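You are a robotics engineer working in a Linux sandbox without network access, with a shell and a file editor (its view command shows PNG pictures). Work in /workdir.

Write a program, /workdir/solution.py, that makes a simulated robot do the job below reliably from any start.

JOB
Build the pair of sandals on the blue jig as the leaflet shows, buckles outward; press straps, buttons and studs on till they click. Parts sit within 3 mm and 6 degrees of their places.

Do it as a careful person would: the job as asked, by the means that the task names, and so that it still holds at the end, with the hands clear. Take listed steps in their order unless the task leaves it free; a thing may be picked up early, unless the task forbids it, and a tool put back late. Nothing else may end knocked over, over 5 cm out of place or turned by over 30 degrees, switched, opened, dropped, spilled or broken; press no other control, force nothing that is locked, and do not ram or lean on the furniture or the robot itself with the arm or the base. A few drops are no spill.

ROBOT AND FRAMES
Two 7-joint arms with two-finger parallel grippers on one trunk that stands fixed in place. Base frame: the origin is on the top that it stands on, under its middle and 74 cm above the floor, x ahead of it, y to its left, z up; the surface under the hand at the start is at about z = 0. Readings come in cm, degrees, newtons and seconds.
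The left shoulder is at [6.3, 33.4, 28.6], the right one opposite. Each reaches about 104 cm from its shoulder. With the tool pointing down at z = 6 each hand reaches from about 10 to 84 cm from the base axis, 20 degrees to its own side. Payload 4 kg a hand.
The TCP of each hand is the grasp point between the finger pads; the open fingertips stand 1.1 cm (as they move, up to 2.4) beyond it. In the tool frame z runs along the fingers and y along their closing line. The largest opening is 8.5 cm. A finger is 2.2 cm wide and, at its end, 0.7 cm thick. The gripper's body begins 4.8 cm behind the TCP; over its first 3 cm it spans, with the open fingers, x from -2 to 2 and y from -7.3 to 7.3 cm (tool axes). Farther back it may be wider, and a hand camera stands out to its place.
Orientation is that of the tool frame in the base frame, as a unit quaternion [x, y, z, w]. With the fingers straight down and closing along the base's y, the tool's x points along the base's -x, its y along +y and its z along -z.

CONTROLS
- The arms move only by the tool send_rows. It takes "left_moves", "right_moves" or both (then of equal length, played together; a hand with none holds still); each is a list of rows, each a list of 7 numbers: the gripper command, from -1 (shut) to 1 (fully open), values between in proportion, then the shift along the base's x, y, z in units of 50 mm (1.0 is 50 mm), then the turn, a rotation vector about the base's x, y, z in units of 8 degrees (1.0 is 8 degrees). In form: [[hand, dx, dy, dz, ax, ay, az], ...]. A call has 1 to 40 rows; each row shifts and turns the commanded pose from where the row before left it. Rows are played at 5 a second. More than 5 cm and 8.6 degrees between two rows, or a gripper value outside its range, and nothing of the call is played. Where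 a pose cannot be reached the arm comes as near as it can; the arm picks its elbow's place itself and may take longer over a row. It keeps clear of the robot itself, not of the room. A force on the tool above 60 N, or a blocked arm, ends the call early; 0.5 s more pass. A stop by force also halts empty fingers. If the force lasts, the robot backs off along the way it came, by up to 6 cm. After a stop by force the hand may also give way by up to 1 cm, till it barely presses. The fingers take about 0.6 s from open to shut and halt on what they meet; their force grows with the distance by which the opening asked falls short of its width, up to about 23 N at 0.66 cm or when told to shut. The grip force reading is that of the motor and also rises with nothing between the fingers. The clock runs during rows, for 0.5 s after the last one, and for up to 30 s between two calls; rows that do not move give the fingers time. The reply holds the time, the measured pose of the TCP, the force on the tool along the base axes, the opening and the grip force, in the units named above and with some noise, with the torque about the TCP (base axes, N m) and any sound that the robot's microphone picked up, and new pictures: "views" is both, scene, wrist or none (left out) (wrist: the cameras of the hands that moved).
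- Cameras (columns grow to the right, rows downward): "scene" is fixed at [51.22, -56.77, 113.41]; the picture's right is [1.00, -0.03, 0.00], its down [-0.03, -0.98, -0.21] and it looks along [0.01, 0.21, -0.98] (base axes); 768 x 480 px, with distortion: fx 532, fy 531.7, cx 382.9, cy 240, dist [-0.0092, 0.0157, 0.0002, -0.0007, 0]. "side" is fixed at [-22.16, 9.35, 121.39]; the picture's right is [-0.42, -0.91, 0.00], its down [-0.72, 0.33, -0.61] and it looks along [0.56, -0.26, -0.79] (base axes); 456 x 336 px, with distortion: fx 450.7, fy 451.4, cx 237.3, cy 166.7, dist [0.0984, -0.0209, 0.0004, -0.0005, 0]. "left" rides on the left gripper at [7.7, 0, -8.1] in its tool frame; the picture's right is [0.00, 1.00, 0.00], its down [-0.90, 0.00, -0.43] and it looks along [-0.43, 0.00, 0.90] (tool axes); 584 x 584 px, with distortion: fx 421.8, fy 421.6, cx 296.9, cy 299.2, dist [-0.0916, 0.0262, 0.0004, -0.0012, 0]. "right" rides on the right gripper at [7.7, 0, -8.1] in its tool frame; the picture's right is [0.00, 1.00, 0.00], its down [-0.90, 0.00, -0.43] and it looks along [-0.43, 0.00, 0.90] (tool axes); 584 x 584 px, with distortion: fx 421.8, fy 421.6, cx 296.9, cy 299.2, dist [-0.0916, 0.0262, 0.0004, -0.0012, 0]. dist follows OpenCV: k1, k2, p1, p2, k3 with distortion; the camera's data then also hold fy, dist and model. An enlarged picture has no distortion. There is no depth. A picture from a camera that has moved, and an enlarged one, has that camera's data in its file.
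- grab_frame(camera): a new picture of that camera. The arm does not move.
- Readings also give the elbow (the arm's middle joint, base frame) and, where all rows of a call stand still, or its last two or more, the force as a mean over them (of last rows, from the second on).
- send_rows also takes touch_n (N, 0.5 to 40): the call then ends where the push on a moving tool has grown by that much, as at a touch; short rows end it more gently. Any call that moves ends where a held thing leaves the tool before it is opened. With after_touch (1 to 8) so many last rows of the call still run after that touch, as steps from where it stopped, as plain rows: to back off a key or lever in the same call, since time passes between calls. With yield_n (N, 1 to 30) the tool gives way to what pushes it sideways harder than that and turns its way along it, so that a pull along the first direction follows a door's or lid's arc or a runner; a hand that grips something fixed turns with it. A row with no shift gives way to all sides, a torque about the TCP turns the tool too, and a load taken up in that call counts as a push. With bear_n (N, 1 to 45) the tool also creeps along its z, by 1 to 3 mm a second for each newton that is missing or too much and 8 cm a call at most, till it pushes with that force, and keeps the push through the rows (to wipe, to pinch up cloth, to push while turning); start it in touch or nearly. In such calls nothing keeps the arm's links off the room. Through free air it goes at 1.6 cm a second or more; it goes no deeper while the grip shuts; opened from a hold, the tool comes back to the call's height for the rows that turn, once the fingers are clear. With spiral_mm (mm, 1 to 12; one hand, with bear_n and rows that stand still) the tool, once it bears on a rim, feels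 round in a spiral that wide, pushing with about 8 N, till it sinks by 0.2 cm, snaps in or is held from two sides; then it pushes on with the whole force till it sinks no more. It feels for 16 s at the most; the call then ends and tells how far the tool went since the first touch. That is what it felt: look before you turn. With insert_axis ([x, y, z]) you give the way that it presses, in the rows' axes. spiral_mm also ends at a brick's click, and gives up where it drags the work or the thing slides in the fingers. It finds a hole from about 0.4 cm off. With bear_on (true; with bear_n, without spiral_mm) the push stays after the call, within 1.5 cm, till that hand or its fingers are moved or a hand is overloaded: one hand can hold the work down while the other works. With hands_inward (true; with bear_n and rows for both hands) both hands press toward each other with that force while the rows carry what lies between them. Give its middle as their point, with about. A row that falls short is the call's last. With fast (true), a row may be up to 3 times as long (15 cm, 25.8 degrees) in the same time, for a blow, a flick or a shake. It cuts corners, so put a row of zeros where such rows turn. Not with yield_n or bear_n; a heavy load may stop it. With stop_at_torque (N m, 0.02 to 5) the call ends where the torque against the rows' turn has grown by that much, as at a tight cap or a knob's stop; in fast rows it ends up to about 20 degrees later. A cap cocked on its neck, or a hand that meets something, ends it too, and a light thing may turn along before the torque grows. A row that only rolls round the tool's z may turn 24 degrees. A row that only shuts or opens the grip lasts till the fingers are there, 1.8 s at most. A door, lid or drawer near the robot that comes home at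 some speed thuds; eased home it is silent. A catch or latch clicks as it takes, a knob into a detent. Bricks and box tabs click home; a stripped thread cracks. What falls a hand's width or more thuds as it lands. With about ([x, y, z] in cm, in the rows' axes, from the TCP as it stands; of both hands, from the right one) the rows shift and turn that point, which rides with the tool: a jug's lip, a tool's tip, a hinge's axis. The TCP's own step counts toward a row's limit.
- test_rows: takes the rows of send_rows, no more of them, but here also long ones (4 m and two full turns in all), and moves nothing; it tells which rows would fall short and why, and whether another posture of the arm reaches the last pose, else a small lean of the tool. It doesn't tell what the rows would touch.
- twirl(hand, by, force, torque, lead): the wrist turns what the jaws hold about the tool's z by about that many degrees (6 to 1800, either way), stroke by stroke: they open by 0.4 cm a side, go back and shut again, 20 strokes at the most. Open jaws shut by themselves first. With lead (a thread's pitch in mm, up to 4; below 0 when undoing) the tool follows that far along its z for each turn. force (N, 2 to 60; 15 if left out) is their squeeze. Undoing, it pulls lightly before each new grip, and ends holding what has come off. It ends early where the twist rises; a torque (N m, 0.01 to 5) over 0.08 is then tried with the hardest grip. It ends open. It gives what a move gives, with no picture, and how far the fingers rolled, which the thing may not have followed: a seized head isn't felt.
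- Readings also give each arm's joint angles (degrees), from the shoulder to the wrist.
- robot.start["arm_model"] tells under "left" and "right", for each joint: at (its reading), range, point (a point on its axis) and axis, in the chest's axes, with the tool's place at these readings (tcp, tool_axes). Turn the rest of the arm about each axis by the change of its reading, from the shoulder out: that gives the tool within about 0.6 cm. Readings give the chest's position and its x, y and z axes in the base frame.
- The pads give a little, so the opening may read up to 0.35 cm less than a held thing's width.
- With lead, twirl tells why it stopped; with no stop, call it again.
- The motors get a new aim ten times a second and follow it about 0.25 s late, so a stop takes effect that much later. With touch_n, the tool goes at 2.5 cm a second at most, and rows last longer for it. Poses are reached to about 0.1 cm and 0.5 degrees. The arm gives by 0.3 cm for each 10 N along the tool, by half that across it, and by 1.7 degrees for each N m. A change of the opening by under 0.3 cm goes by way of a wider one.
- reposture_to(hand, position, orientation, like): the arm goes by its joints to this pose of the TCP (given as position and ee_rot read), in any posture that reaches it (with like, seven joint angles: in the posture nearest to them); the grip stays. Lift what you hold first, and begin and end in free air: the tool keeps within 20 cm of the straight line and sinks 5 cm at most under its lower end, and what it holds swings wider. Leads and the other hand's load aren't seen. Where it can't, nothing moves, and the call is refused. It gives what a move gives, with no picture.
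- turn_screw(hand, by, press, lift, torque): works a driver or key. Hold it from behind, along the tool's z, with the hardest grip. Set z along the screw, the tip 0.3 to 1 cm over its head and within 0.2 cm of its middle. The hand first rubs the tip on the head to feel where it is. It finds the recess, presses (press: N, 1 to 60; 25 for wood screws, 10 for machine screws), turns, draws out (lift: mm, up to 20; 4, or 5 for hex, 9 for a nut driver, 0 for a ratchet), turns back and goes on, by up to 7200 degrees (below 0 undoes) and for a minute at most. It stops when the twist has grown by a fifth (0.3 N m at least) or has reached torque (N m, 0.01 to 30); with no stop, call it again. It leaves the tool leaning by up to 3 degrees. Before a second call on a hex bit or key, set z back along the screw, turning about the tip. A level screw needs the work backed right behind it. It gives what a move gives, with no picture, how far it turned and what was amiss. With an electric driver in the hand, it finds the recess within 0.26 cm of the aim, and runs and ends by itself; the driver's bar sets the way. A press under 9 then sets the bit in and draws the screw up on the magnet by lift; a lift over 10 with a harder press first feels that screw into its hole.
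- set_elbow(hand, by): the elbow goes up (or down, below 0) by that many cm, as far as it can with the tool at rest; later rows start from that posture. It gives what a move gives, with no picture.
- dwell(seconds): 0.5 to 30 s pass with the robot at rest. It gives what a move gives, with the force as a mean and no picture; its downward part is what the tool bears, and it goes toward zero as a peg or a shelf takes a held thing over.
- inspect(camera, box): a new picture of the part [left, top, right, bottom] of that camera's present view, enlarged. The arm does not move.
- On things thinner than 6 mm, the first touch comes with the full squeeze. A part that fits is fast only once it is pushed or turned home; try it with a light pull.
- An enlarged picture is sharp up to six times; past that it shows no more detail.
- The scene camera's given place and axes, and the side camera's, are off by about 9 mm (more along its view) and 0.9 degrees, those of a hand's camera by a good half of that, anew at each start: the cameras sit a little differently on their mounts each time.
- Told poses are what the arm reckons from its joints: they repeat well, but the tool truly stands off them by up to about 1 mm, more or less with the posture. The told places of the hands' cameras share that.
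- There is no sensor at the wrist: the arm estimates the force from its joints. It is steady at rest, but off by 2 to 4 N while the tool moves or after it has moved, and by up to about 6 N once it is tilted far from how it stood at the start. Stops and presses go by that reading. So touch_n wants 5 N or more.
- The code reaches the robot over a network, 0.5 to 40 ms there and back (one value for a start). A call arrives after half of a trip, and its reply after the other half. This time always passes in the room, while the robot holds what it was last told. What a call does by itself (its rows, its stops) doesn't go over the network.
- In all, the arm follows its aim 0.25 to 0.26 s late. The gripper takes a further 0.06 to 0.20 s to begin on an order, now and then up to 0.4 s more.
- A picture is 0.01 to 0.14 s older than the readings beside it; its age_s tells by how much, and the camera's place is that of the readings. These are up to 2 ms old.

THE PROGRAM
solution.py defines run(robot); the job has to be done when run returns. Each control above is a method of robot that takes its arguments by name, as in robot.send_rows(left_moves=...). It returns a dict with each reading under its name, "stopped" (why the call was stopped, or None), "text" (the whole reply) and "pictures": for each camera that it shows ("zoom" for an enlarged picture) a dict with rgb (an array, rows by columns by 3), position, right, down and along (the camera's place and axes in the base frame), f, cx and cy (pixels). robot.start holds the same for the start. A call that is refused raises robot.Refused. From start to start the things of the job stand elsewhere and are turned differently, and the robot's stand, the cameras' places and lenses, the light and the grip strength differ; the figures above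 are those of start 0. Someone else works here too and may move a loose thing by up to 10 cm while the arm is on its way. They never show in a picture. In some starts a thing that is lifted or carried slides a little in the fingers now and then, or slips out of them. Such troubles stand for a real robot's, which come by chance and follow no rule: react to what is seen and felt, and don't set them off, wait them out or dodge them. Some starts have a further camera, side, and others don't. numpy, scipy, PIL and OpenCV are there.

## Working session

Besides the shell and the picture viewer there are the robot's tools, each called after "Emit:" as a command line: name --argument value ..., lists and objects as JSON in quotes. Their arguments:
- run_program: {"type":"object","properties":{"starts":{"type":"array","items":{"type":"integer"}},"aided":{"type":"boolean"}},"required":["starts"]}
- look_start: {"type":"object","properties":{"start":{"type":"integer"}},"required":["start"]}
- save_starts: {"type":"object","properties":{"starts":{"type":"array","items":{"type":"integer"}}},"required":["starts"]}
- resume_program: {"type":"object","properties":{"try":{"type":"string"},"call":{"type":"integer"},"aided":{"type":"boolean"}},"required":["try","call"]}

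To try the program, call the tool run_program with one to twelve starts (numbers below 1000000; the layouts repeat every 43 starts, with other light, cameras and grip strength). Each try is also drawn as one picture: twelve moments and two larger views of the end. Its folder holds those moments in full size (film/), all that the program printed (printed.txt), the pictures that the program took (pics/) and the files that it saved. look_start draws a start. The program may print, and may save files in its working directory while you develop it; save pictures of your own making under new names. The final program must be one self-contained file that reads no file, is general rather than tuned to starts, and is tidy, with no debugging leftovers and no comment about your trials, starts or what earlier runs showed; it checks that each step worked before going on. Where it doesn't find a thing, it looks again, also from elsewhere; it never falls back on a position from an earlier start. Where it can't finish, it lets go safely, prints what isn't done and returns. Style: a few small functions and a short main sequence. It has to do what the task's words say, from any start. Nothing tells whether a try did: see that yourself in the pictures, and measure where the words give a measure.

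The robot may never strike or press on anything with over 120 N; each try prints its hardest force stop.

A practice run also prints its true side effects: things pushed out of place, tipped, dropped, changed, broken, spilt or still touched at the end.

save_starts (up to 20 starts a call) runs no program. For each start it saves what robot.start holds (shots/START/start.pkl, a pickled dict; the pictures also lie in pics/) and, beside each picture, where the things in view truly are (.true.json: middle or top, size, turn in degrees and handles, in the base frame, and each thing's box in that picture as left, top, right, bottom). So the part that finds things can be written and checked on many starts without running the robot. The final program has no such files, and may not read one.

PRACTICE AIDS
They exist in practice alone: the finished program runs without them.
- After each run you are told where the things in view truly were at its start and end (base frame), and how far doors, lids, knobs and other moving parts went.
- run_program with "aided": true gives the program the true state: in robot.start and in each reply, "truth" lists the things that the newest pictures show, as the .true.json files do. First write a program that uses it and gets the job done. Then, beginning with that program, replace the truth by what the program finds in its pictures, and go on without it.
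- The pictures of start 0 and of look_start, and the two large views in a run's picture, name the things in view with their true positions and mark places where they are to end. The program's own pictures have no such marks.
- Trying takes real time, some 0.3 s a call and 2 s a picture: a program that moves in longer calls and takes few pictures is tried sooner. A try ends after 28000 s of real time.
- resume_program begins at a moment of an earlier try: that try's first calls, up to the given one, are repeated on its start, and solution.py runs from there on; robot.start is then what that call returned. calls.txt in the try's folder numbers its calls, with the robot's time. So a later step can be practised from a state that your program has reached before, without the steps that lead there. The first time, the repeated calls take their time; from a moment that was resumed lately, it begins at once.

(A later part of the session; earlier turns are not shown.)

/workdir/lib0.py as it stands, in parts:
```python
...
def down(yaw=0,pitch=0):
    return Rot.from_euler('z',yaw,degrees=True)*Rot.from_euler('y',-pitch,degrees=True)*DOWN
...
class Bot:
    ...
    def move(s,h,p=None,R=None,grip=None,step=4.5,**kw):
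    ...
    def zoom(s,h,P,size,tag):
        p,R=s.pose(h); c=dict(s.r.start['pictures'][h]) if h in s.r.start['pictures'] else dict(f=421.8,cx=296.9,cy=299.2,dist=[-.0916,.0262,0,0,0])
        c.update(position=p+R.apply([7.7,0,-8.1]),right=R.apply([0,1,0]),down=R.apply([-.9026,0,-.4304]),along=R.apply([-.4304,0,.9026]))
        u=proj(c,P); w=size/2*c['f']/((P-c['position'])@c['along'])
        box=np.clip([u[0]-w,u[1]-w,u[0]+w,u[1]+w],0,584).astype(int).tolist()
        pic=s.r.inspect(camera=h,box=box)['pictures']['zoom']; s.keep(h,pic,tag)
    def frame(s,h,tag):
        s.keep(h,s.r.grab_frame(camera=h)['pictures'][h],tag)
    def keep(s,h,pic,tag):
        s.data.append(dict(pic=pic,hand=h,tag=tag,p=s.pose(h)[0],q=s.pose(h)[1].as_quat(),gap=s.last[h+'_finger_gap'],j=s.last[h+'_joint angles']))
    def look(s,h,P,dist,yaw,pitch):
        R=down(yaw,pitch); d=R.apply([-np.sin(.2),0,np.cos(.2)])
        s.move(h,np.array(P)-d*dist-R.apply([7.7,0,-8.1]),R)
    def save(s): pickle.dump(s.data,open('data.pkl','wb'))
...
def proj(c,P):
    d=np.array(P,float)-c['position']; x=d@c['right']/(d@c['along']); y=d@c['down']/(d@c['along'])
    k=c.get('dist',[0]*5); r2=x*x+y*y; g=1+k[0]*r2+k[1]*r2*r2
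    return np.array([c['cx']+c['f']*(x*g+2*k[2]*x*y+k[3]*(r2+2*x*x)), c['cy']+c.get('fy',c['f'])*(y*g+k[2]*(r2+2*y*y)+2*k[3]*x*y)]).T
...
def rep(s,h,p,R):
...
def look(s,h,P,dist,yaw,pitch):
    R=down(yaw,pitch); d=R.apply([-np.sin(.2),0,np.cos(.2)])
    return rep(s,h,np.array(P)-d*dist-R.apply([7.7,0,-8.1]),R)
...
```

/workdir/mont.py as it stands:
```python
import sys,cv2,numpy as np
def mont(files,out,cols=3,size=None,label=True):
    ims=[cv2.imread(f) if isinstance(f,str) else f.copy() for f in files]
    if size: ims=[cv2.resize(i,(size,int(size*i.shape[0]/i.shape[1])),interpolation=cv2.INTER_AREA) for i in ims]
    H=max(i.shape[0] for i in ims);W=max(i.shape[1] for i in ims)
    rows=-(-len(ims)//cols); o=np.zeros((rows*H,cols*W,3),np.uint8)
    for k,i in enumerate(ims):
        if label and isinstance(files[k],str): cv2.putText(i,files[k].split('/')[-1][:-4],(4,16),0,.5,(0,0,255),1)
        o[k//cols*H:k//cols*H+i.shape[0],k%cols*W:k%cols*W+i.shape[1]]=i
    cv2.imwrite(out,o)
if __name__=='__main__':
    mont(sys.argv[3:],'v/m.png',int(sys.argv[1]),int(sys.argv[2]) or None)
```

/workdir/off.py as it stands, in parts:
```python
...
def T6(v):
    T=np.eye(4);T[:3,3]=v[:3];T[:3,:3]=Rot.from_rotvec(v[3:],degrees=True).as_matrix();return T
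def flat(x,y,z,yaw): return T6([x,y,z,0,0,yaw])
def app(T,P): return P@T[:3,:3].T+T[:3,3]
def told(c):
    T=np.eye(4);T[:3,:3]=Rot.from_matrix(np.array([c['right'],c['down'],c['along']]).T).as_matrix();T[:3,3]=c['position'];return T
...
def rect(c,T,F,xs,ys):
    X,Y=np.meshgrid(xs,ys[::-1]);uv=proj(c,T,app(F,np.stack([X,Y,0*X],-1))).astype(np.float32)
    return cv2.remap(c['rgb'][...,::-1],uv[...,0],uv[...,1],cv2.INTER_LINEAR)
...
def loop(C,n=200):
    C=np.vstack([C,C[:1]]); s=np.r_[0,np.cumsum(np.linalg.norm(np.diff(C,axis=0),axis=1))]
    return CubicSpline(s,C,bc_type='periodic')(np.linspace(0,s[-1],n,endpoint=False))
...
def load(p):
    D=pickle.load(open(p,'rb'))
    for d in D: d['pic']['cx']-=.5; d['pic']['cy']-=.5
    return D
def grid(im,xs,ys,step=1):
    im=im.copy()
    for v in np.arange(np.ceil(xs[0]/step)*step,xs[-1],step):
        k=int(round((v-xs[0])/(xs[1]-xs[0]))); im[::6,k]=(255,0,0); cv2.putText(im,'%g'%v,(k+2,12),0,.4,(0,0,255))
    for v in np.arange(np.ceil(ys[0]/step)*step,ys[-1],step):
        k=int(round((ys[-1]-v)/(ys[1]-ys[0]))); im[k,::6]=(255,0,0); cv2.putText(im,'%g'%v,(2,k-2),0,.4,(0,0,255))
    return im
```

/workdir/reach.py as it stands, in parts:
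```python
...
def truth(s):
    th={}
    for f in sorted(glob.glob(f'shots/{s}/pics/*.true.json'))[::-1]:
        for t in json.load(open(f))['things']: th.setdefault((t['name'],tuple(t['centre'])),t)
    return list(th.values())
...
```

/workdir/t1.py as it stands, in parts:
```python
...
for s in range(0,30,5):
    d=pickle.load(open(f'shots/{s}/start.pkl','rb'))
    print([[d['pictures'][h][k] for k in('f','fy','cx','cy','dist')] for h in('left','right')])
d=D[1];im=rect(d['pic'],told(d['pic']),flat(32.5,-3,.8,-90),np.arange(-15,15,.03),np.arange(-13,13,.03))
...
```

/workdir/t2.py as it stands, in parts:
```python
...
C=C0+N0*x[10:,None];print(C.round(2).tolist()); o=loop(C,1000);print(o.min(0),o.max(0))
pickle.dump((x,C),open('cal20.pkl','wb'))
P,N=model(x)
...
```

View /workdir/v/m.png

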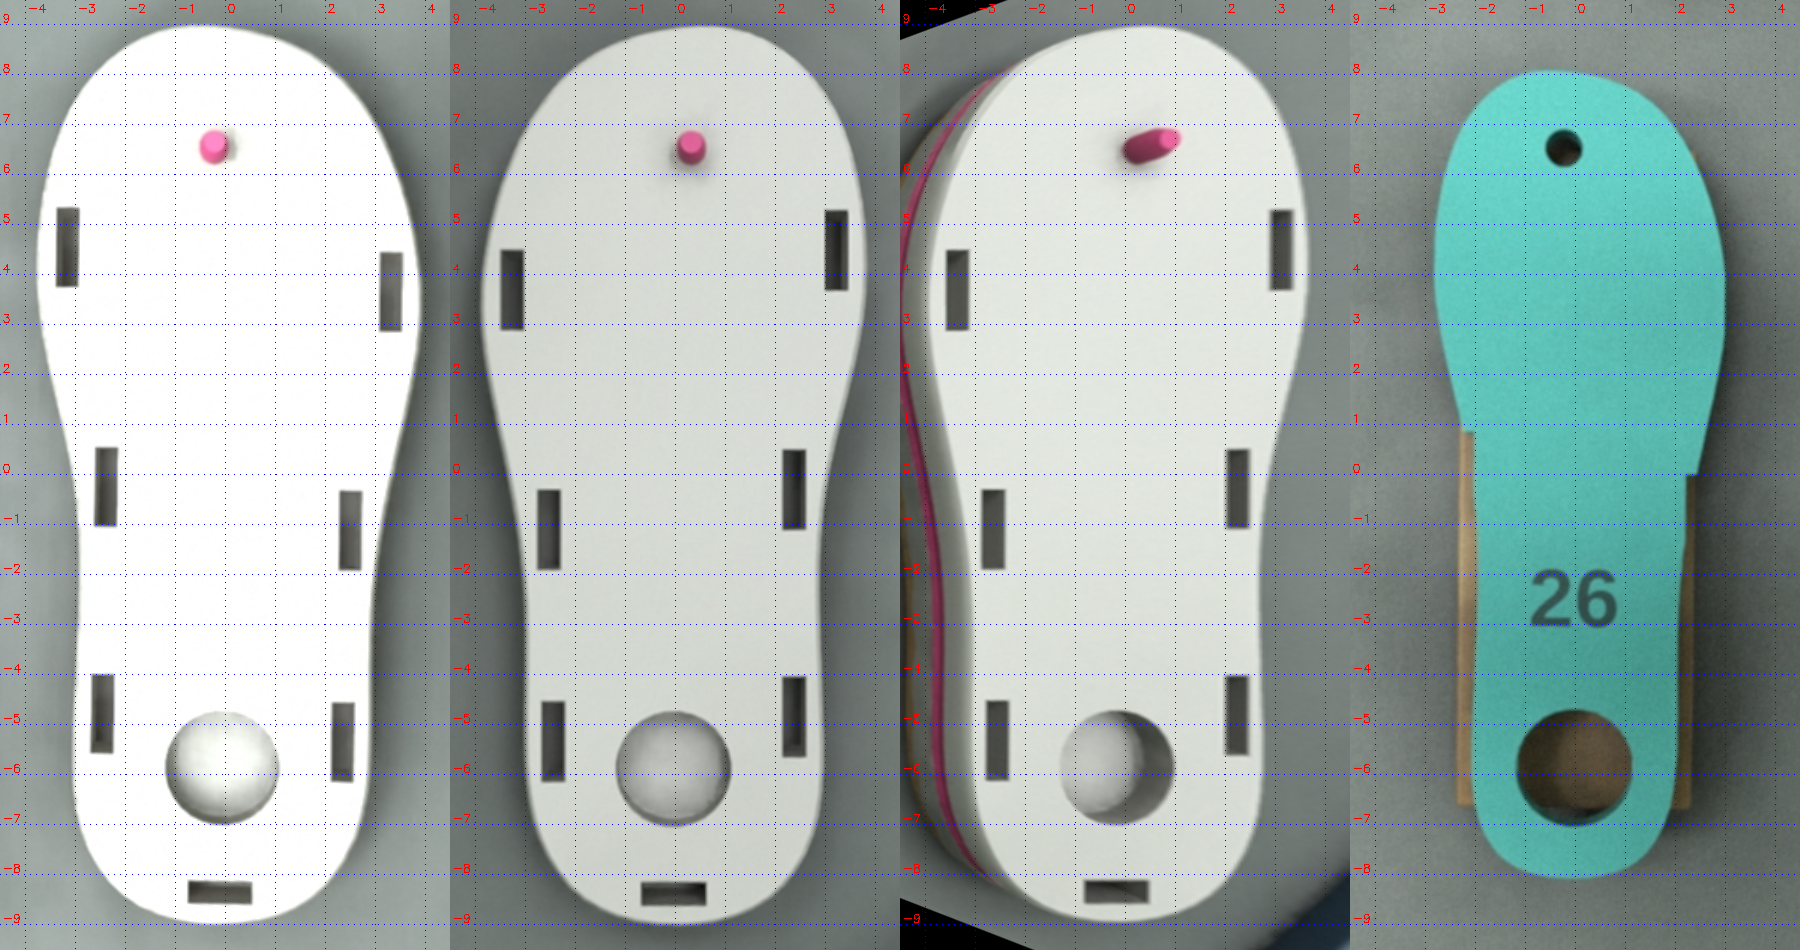

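```bash
cd /workdir; cat > t5.py <<'E'
from off import *
from reach import truth
x20,C=pickle.load(open('cal20.pkl','rb'))
o=loop(C,200)+[6,-.25];res=.25
def tmpl(yaw):
    R=Rot.from_euler('z',yaw,degrees=True).as_matrix()[:2,:2]
    px=lambda P:np.round((np.array(P)@R.T*[1,-1]/res+80)*16).astype(np.int32)
    t=np.zeros((161,161),np.float32)
    sq=np.array([[1,1],[1,-1],[-1,-1],[-1,1]])
    cv2.fillPoly(t,[px(sq*[14,13])],-1.5,shift=4);cv2.fillPoly(t,[px(sq*[12.3,11.3])],1,shift=4)
    w=np.zeros((161,161),np.float32);cv2.polylines(w,[px(o),px(o*[-1,1])],True,1,2,shift=4)
    return t,w-cv2.GaussianBlur(w,(0,0),3)
xs=np.arange(0,90,res);ys=np.arange(-70,40,res);J={};ims=[]
for s in range(30):
    d=pickle.load(open(f'shots/{s}/start.pkl','rb'));best=(-1e9,)
    for cam in('scene','side'):
        c=d['pictures'][cam];im=rect(c,told(c),flat(0,0,.9,0),xs,ys).astype(np.float32)+1
        b=((im[...,0]>1.35*im[...,2])&(im[...,0]>1.05*im[...,1])).astype(np.float32)
        w=im[...,2]/255*cv2.morphologyEx(b,cv2.MORPH_CLOSE,np.ones((7,7)))
        for yaw in np.arange(-125,-25,1.):
            t,tw=tmpl(yaw);m=cv2.matchTemplate(b,t,cv2.TM_CCORR)+10*cv2.matchTemplate(w,tw,cv2.TM_CCORR);_,v,_,l=cv2.minMaxLoc(m)
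            if v>best[0]:best=(v,xs[l[0]+80],ys[::-1][l[1]+80],yaw,cam)
    J[s]=best[1:4];F=flat(best[1],best[2],0,best[3]);Fi=np.linalg.inv(F)
    print(s,np.round(best[1:4],1),best[4],'L,R base in jig',app(Fi,np.array([[6,33,0],[6,-33,0]]))[:,:2].round().tolist())
    c=d['pictures']['scene'];gx=np.arange(-75,70,.4);gy=np.arange(-55,60,.4)
    im=grid(rect(c,told(c),F,gx,gy),gx,gy,20);cv2.putText(im,str(s),(20,280),0,.8,(0,255,255),2);ims.append(im)
pickle.dump(J,open('jigs.pkl','wb'))
mont(ims,'v/m.png',5)
P=np.vstack([app(np.linalg.inv(flat(*J[s][:2],0,J[s][2])),np.array([t['centre'] for t in truth(s)])) for s in J]);print(P.min(0),P.max(0))
E
python3 t5.py
```

```text
0 [ 54.5 -28.2 -45. ] side L,R base in jig [[-78.0, 9.0], [-31.0, -38.0]]
1 [ 54.5 -28.5 -45. ] side L,R base in jig [[-78.0, 9.0], [-31.0, -37.0]]
2 [ 53.5 -27.8 -45. ] side L,R base in jig [[-77.0, 9.0], [-30.0, -37.0]]
3 [ 35.2 -32.8 -88. ] side L,R base in jig [[-67.0, -27.0], [-1.0, -29.0]]
4 [ 41.2 -20.5 -45. ] scene L,R base in jig [[-63.0, 13.0], [-16.0, -34.0]]
5 [ 42.5 -17.5 -45. ] side L,R base in jig [[-62.0, 10.0], [-15.0, -37.0]]
6 [ 33.2 -13.5 -90. ] side L,R base in jig [[-47.0, -27.0], [19.0, -27.0]]
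7 [ 44.2 -17.2 -44. ] scene L,R base in jig [[-62.0, 10.0], [-17.0, -38.0]]
8 [ 46.8 -20.5 -45. ] scene L,R base in jig [[-67.0, 9.0], [-20.0, -38.0]]
9 [ 22.2 -38.8 -90. ] scene L,R base in jig [[-72.0, -16.0], [-6.0, -16.0]]
10 [ 48.  -20.5 -45. ] side L,R base in jig [[-68.0, 8.0], [-21.0, -39.0]]
11 [ 33.   -2.5 -92. ] side L,R base in jig [[-35.0, -28.0], [31.0, -26.0]]
12 [ 48.5 -21.  -45. ] side L,R base in jig [[-68.0, 8.0], [-22.0, -39.0]]
13 [ 46.2 -19.  -45. ] side L,R base in jig [[-65.0, 8.0], [-19.0, -38.0]]
14 [ 34.5  -2.  -90. ] scene L,R base in jig [[-35.0, -28.0], [31.0, -29.0]]
15 [ 28.2 -50.  -93. ] side L,R base in jig [[-82.0, -27.0], [-16.0, -23.0]]
16 [ 34.2  -3.2 -92. ] side L,R base in jig [[-35.0, -29.0], [31.0, -27.0]]
17 [ 46.2 -21.2 -45. ] side L,R base in jig [[-67.0, 10.0], [-20.0, -37.0]]
18 [ 32.  -3. -90.] side L,R base in jig [[-36.0, -26.0], [30.0, -26.0]]
19 [ 47.2 -20.5 -45. ] side L,R base in jig [[-67.0, 9.0], [-20.0, -38.0]]
20 [ 33.2  -3.  -90. ] scene L,R base in jig [[-36.0, -27.0], [30.0, -27.0]]
21 [ 34.5 -35.5 -90. ] side L,R base in jig [[-68.0, -28.0], [-3.0, -28.0]]
22 [ 34.  -10.2 -90. ] scene L,R base in jig [[-43.0, -28.0], [23.0, -28.0]]
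23 [ 28.5 -31.5 -90. ] side L,R base in jig [[-64.0, -22.0], [1.0, -22.0]]
24 [ 48. -21. -45.] side L,R base in jig [[-68.0, 8.0], [-21.0, -38.0]]
25 [ 34.  -32.5 -90. ] side L,R base in jig [[-66.0, -28.0], [0.0, -28.0]]
26 [ 37.   -2.2 -90. ] scene L,R base in jig [[-35.0, -31.0], [31.0, -31.0]]
27 [ 33.8 -20.  -90. ] side L,R base in jig [[-53.0, -28.0], [13.0, -28.0]]
28 [ 29.8  -7.5 -88. ] side L,R base in jig [[-41.0, -22.0], [25.0, -25.0]]
29 [ 29.5 -33.  -90. ] side L,R base in jig [[-66.0, -23.0], [-0.0, -24.0]]
[-49.002 -31.908   0.6  ] [41.873 34.86   3.4  ]
```

View /workdir/v/m.png

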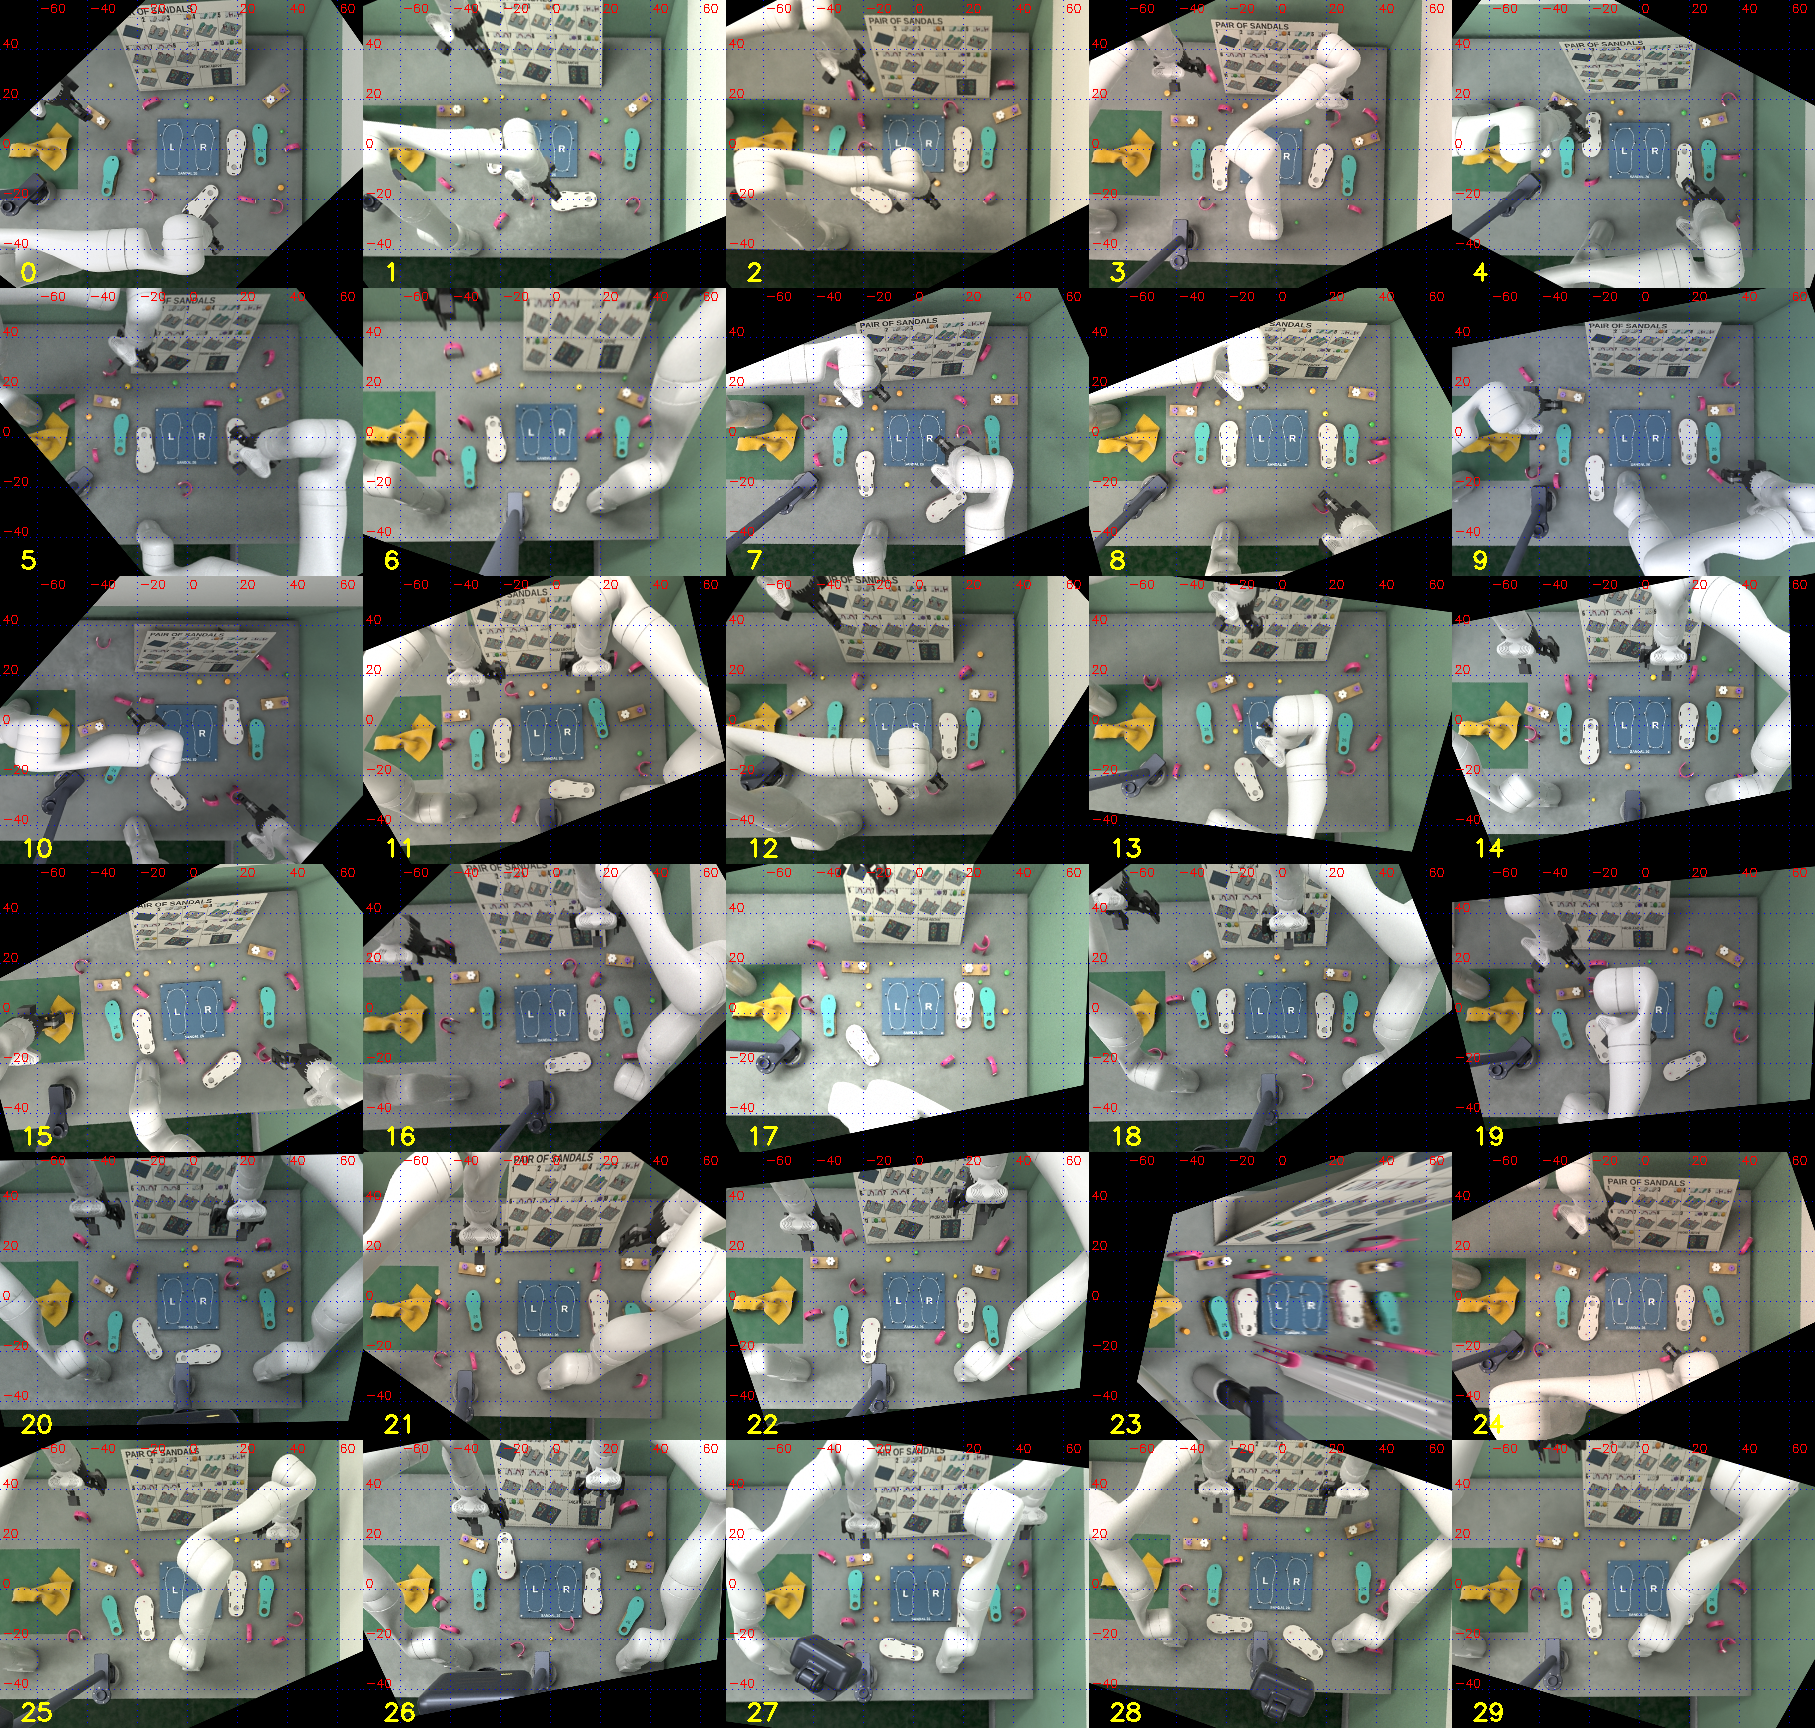

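```bash
cd /workdir; cat lib0.py > solution.py; cat >> solution.py <<'E'
def run(robot):
    b=Bot(robot); sc=robot.start['pictures']['scene']; print('began',time.time())
    def sz(P,size,tag):
        P=np.array(P,float);u=proj(sc,P); w=size/2*sc['f']/((P-sc['position'])@sc['along'])
        box=np.clip([u[0]-w,u[1]-w,u[0]+w,u[1]+w],0,[768,480,768,480]).astype(int).tolist()
        b.keep('left',robot.inspect(camera='scene',box=box)['pictures']['zoom'],tag)
    def views(h,L):
        for tag,P,size,vs in L:
            for yaw,pitch in vs:
                if b.look(h,np.array(P),25,yaw,pitch): b.zoom(h,np.array(P),size,tag)
    try:
      if sc['position'][2]<50:
        for t in robot.start['truth'][:5]:
            if 'flower' in t['name'] or 'bed' in t['name']: sz(t['centre'],10,t['name'])
        sz([0,0,12],28,'pole'); sz([60,-10,14],36,'leaflet')
        for yaw in (180,90):
            b.rep('left',[38,-10,14],down(yaw))
            for g in (1,0,-1):
                b.move('left',grip=g); b.frame('left','finger')
                if g==1: sz([38,-10,26],32,'hand')
                if yaw==90 or g==-1: sz([38,-10,19],18,'hand')
      else:
        views('right',(('lmid',[38.5,-12.6,3.4],9,((-11,30),(34,35),(70,35),(124,30),(214,25),(170,40))),))
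        views('right',(('stud',[73.8,-20.3,.6],3.5,((60,20),(45,60))),))
        views('right',(('ltoe',[55.4,-5.5,3.1],9,((65,55),(110,45),(155,20),(155,-11))),))
    finally: b.save(); print('ended',time.time())
E
```

```text
(no output)
```

Emit:
run_program --starts '[23,0]' --aided true

```text
start 23: the program ran to its end; ended at 23 s after 25 calls; force stops 0; side effects: none; picture: runs/008_start23/film.png
truly, at the start (base frame, cm): left sandal sole middle [26.1, -13.2, 1.2], turned -88.0 degrees; left footbed middle [24.1, -2.4, 2.0], turned -76.0 degrees; heel cushion middle [18.4, 8.6, 0.6], turned 66.0 degrees; large flower middle [45.1, -5.0, 2.0], turned -82.0 degrees; small flower middle [44.3, 0.9, 2.0], turned -82.0 degrees; right sandal sole middle [29.4, -52.3, 1.2], turned -85.0 degrees; right footbed middle [26.3, -63.6, 2.0], turned -78.0 degrees; heel cushion middle [46.1, -41.8, 0.6], turned -57.0 degrees; large flower middle [43.1, -61.8, 2.0], turned -80.0 degrees; small flower middle [44.1, -67.8, 2.0], turned -80.0 degrees; left toe strap middle [40.3, -14.6, 3.1], turned 98.0 degrees; left middle strap middle [46.8, 11.7, 3.4], turned 60.0 degrees; left heel strap middle [11.4, -20.5, 2.6], turned -9.0 degrees; flower button middle [43.3, -22.7, 0.6], turned -67.0 degrees; strap stud middle [46.3, -30.6, 0.6], turned 117.0 degrees; right toe strap middle [51.9, -58.3, 3.1], turned -42.0 degrees
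truly, at the end (base frame, cm): left sandal sole middle [26.1, -13.2, 1.2], turned -88.0 degrees; left footbed middle [24.1, -2.4, 2.0], turned -76.0 degrees; heel cushion middle [18.4, 8.6, 0.6], turned 66.0 degrees; large flower middle [45.1, -5.0, 2.0], turned -82.0 degrees; small flower middle [44.3, 0.9, 2.0], turned -82.0 degrees; right sandal sole middle [29.4, -52.3, 1.2], turned -85.0 degrees; right footbed middle [26.3, -63.6, 2.0], turned -78.0 degrees; heel cushion middle [46.1, -41.8, 0.6], turned -57.0 degrees; large flower middle [43.1, -61.8, 2.0], turned -80.0 degrees; small flower middle [44.1, -67.8, 2.0], turned -80.0 degrees; left toe strap middle [40.3, -14.6, 3.1], turned 98.0 degrees; left middle strap middle [46.8, 11.7, 3.4], turned 60.0 degrees; left heel strap middle [11.4, -20.5, 2.6], turned -9.0 degrees; flower button middle [43.3, -22.7, 0.6], turned -67.0 degrees; strap stud middle [46.3, -30.6, 0.6], turned 117.0 degrees; right toe strap middle [51.9, -58.3, 3.1], turned -42.0 degrees
began 1798033316.1234725
rep left [ 53.  39.   0.  82.   0.  59. -53.] err 0.05 0.2 None [ 54.  39.   1.  82.  -1.  59. -53.] t 10.6 13.3
move left [ 37.99 -10.05  14.01] n 1 err 0.02 0.0 None [53.7, 39.4, 0.9, 81.6, -0.6, 59.1, -52.7] t 11.3 14.7
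move left [ 37.99 -10.04  13.99] n 1 err 0.00 0.0 None [53.7, 39.4, 0.8, 81.6, -0.6, 59.1, -52.7] t 12.5 17.8
move left [ 37.99 -10.04  13.99] n 1 err 0.00 0.0 None [53.7, 39.4, 0.8, 81.6, -0.6, 59.1, -52.7] t 13.7 20.1
rep left [53. 39.  0. 82. -0. 59. 37.] err 0.05 0.2 None [52. 39. -1. 82.  1. 59. 36.] t 18.9 26.8
move left [ 37.97 -10.    13.96] n 1 err 0.01 0.0 None [52.5, 39.4, -1.4, 81.7, 1.2, 59.0, 35.6] t 20.3 28.7
move left [ 37.98 -10.    13.97] n 1 err 0.00 0.0 None [52.5, 39.4, -1.4, 81.7, 1.2, 59.0, 35.6] t 21.5 32.8
move left [ 37.98 -10.    13.97] n 1 err 0.00 0.0 None [52.5, 39.4, -1.4, 81.7, 1.2, 59.0, 35.6] t 22.7 35.9
ended 1798033354.2021632

start 0: the program ran to its end; ended at 43 s after 21 calls; force stops 0; side effects: none; picture: runs/008_start0/film.png
truly, at the start (base frame, cm): left sandal sole middle [41.5, -47.1, 1.2], turned 93.0 degrees; left footbed middle [23.8, -14.3, 2.0], turned -54.0 degrees; heel cushion middle [34.6, -26.9, 0.6], turned -97.0 degrees; large flower middle [36.6, 3.8, 2.0], turned -80.0 degrees; small flower middle [35.5, 9.7, 2.0], turned -80.0 degrees; right sandal sole middle [65.5, -42.3, 1.2], turned -49.0 degrees; right footbed middle [74.5, -47.0, 2.0], turned -42.0 degrees; heel cushion middle [68.6, -64.7, 0.6], turned -92.0 degrees; large flower middle [89.8, -37.2, 2.0], turned -7.0 degrees; small flower middle [95.7, -37.9, 2.0], turned -7.0 degrees; left toe strap middle [55.4, -5.5, 3.1], turned -25.0 degrees; left middle strap middle [38.5, -12.6, 3.4], turned -146.0 degrees; left heel strap middle [29.7, -31.1, 2.6], turned 54.0 degrees; flower button middle [49.2, 11.6, 0.6], turned -67.0 degrees; strap stud middle [73.8, -20.3, 0.6], turned 17.0 degrees; right toe strap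 middle [55.7, -58.7, 3.1], turned -50.0 degrees
truly, at the end (base frame, cm): left sandal sole middle [41.5, -47.1, 1.2], turned 93.0 degrees; left footbed middle [23.8, -14.3, 2.0], turned -54.0 degrees; heel cushion middle [34.6, -26.9, 0.6], turned -97.0 degrees; large flower middle [36.6, 3.8, 2.0], turned -80.0 degrees; small flower middle [35.5, 9.7, 2.0], turned -80.0 degrees; right sandal sole middle [65.5, -42.3, 1.2], turned -49.0 degrees; right footbed middle [74.5, -47.0, 2.0], turned -42.0 degrees; heel cushion middle [68.6, -64.7, 0.6], turned -92.0 degrees; large flower middle [89.8, -37.2, 2.0], turned -7.0 degrees; small flower middle [95.7, -37.9, 2.0], turned -7.0 degrees; left toe strap middle [55.4, -5.5, 3.1], turned -25.0 degrees; left middle strap middle [38.5, -12.6, 3.4], turned -146.0 degrees; left heel strap middle [29.7, -31.1, 2.6], turned 54.0 degrees; flower button middle [49.2, 11.6, 0.6], turned -67.0 degrees; strap stud middle [73.8, -20.3, 0.6], turned 17.0 degrees; right toe strap middle [55.7, -58.7, 3.1], turned -50.0 degrees
began 1798033315.8962145
rep right [ 65.  10.   0. 131.  47.  42.  68.] err 0.05 0.3 None [ 61.  10.  -4. 131.  48.  42.  67.] t 11.1 8.9
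skip [  29.   -4.    0.  152. -137.    5.  -38.]
rep right [ -7.  10.   0. 137. -59.  41. -54.] err 0.07 0.2 None [ -5.   9.   3. 138. -59.  41. -54.] t 18.0 16.8
rep right [  4.  28.   0. 101. -27.  70. -46.] err 0.08 0.3 None [  2.  29.  -1. 100. -27.  69. -46.] t 20.4 20.6
rep right [33. 41.  0. 74.  1. 90.  1.] err 0.05 0.2 None [32. 40. -0. 74.  1. 90.  1.] t 23.5 24.1
rep right [ 14.  53.   0.  61. -16. 103. -23.] err 0.08 0.3 None [ 14.  53.  -0.  61. -16. 103. -23.] t 25.4 27.5
rep right [   1.   48.    0.   61.  -20.   61. -113.] err 0.07 0.3 None [   1.   48.    1.   61.  -21.   62. -112.] t 30.7 33.0
rep right [ -21.   49.    0.  111. -101.   54.  -23.] err 0.03 0.3 None [ -21.   49.    0.  111. -101.   54.  -24.] t 35.9 39.1
rep right [-10.  36.   0. 126. -92.  53. -21.] err 0.07 0.2 None [-10.  36.   0. 127. -92.  53. -21.] t 37.5 42.3
rep right [ -2.  52.   0.  69. -41.  82. -54.] err 0.03 0.2 None [ -2.  52.   0.  69. -42.  83. -53.] t 40.8 46.6
rep right [ 19.  55.   0.  43. -14.  96. -44.] err 0.08 0.3 None [ 19.  55.   0.  43. -14.  96. -44.] t 43.0 49.4
REFUSED it found no way there; nothing moved [ 40.  33.   0.  85.  12.  58. -71.]
ended 1798033367.0365055
```

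```bash
cd /workdir; ls runs; grep -h 'began\|ended' runs/00[89]*/printed.txt; python3 -c "
from off import *
import glob
D=load(glob.glob('runs/*start23/data.pkl')[0]);ims=[]
print([(i,d['tag'],d['gap']) for i,d in enumerate(D)])
for d in D:
    c=d['pic']
    if d['tag']=='hand':
        xs=np.arange(-12,12,.06);ys=np.arange(-4,26,.06);F=T6([*d['p'],90,0,0])
    elif d['tag']=='pole':
        xs=np.arange(-12,12,.06);ys=np.arange(-4,26,.06);F=T6([0,0,0,90,0,0])
    elif d['tag']=='finger': 
        if d['gap']<8: ims.append(cv2.resize(c['rgb'][...,::-1],(400,400)))
        continue
    else: ims.append(cv2.resize(c['rgb'][:,84:684,::-1],(400,320)));continue
    ims.append(grid(rect(c,told(c),F,xs,ys),xs,ys,2))
mont(ims[:1]+ims[2:],'v/m.png',4)"
```

```text
003_start2
004_start20
005_start20
006_start20
007_start0
008_start0
008_start23
began 1798033315.8962145
ended 1798033367.0365055
began 1798033316.1234725
ended 1798033354.2021632
[(0, 'left footbed', 8.53), (1, 'large flower', 8.53), (2, 'small flower', 8.53), (3, 'pole', 8.53), (4, 'leaflet', 8.53), (5, 'finger', 8.53), (6, 'hand', 8.53), (7, 'finger', 4.29), (8, 'finger', 0.0), (9, 'hand', 0.0), (10, 'finger', 8.48), (11, 'hand', 8.48), (12, 'hand', 8.48), (13, 'finger', 4.32), (14, 'hand', 4.32), (15, 'finger', 0.0), (16, 'hand', 0.0)]
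```

View /workdir/v/m.png

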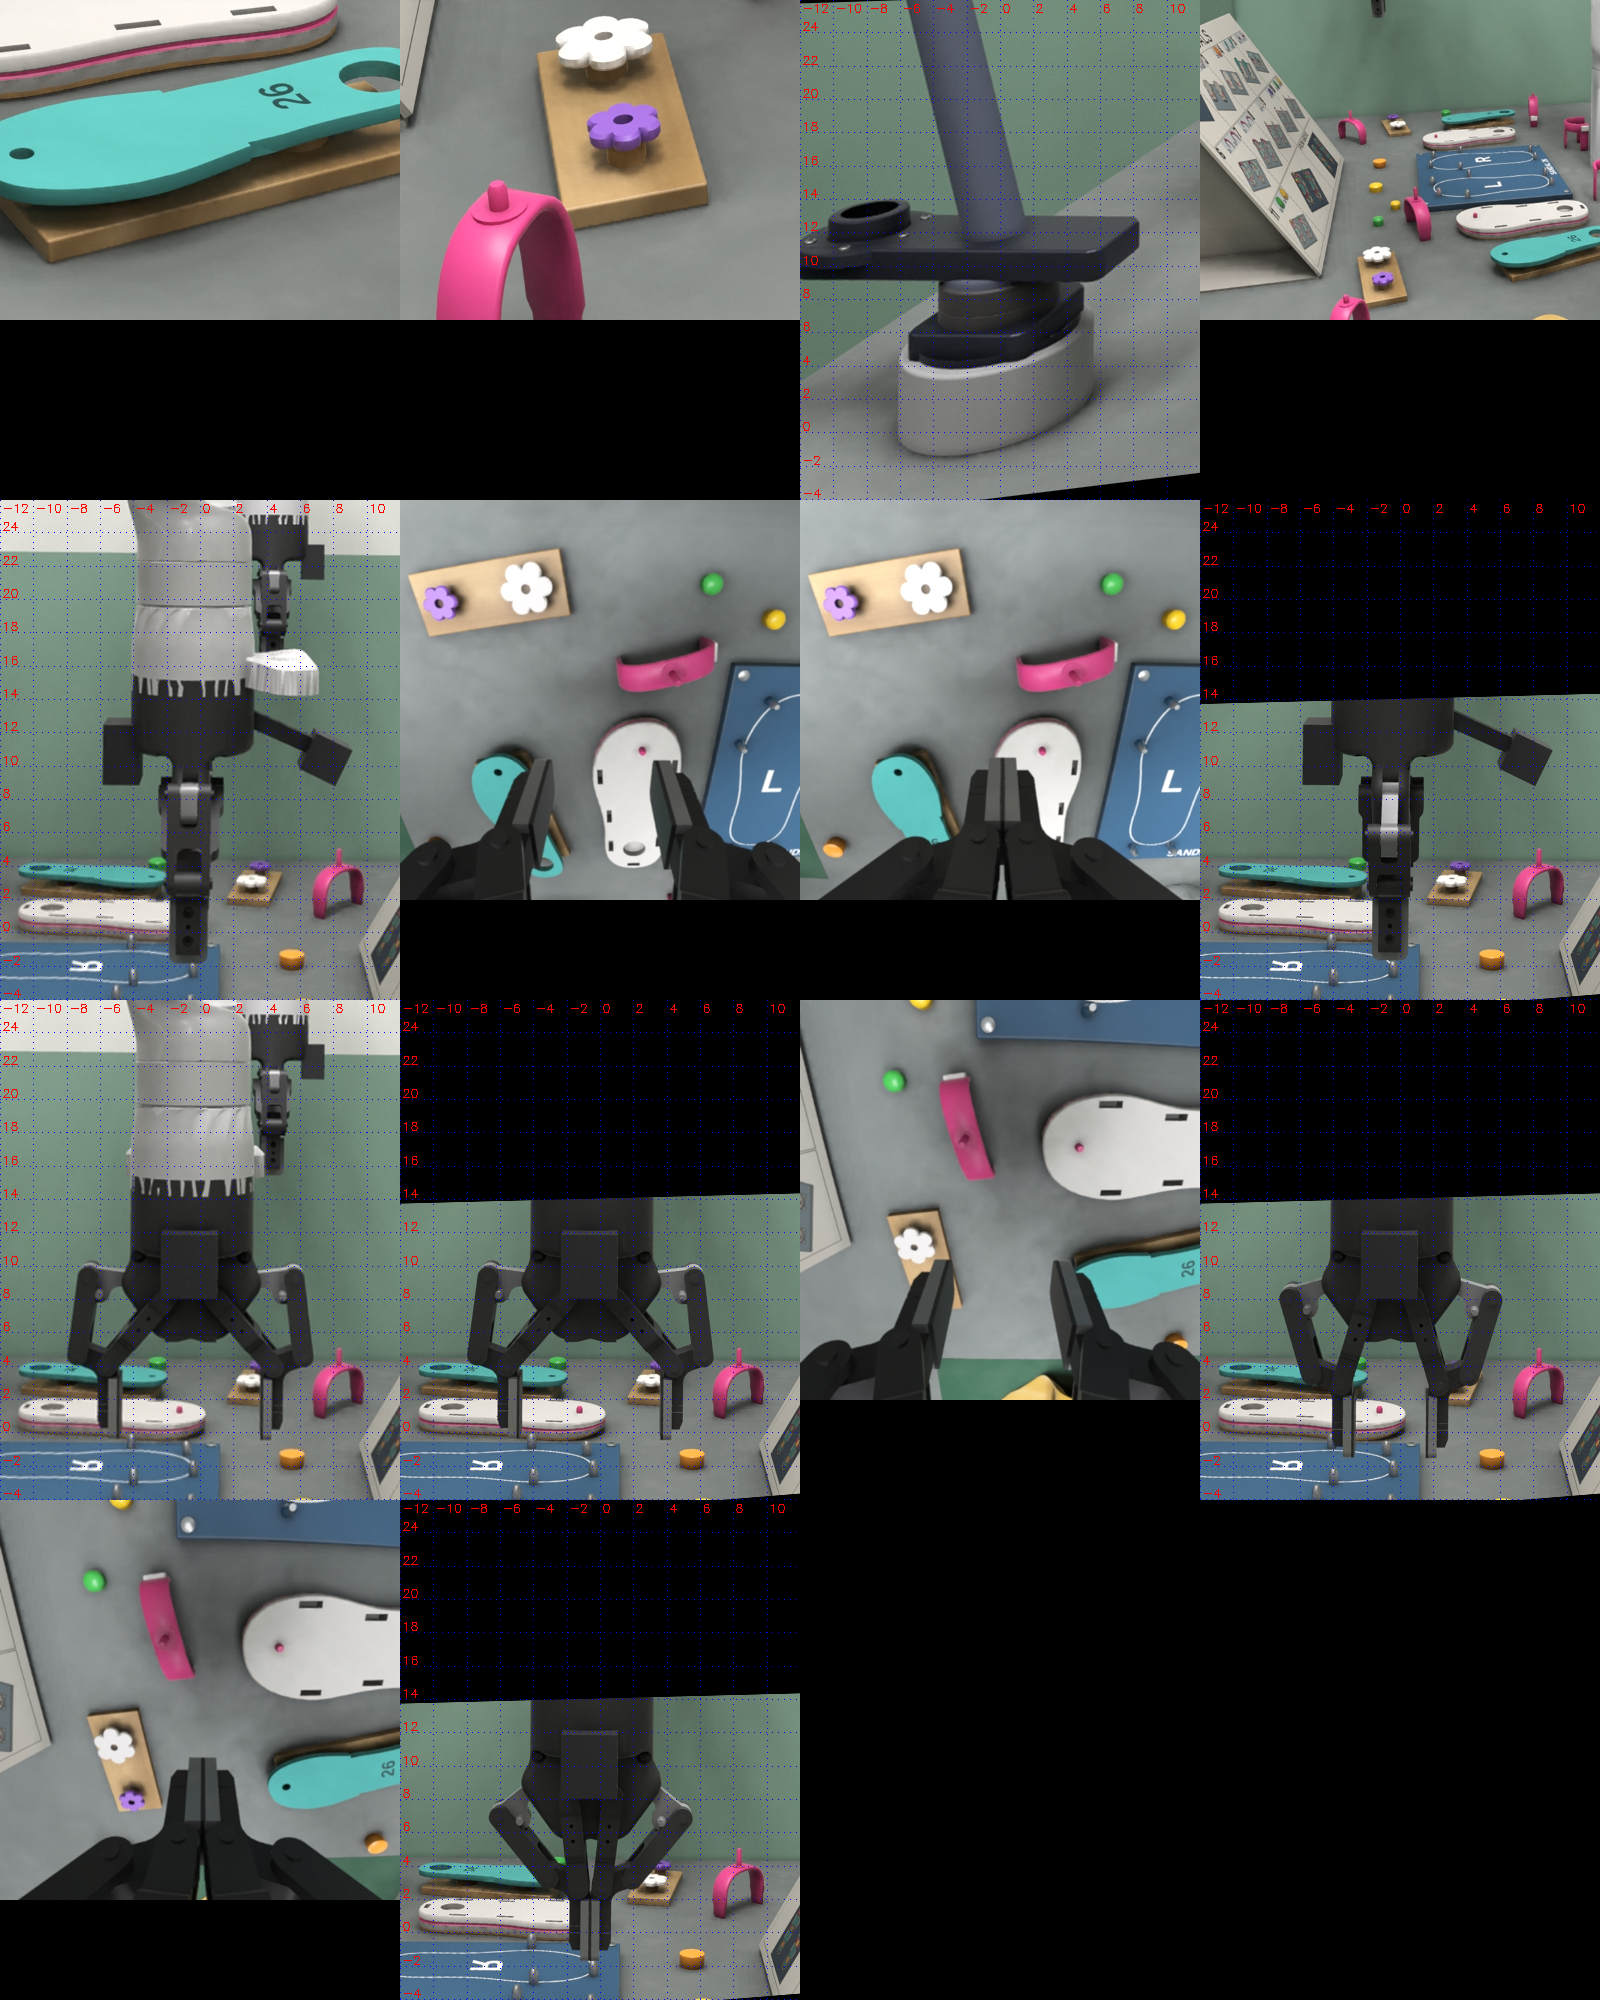

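```bash
cd /workdir; cat > t6.py <<'E'
from off import *
D6,D7=pickle.load(open('ds.pkl','rb'))
D8=load('runs/008_start0/data.pkl')
E=np.linalg.inv(told(D7[4]['pic']))@D7[4]['T']
for d in D8: d['T']=told(d['pic'])@E
pickle.dump((D6,D7,D8),open('ds3.pkl','wb'))
print([(i,d['tag']) for i,d in enumerate(D8)])
xs=np.arange(-4,4,.0165);zs=np.arange(-.5,7,.0165);ys=np.arange(-2.5,2.5,.0165)
up=T6([0,0,0,90,0,0]);ims=[]
for d,F,x in((D7[16],flat(55.7,-58.7,0,-50)@up,xs),(D8[2],flat(38.5,-12.6,0,-146)@up,xs),(D7[24],flat(29.7,-31.1,0,54)@T6([0,-2.1,0,90,0,0]),xs),
   (D7[28],flat(38.5,-12.6,0,-146)@flat(-2.5,0,0,90)@up,xs),(D7[19],flat(55.7,-58.7,0,-50)@flat(-3.5,0,0,90)@up,xs),(D7[22],flat(29.7,-31.1,0,54)@flat(2.65,0,0,90)@up,xs)):
    ims.append(grid(rect(d['pic'],d['T'],F,x,zs),x,zs))
mont(ims,'v/m.png',3)
E
python3 t6.py
```

```text
[(0, 'lmid'), (1, 'lmid'), (2, 'lmid'), (3, 'lmid'), (4, 'lmid'), (5, 'stud'), (6, 'stud'), (7, 'ltoe'), (8, 'ltoe'), (9, 'ltoe')]
```

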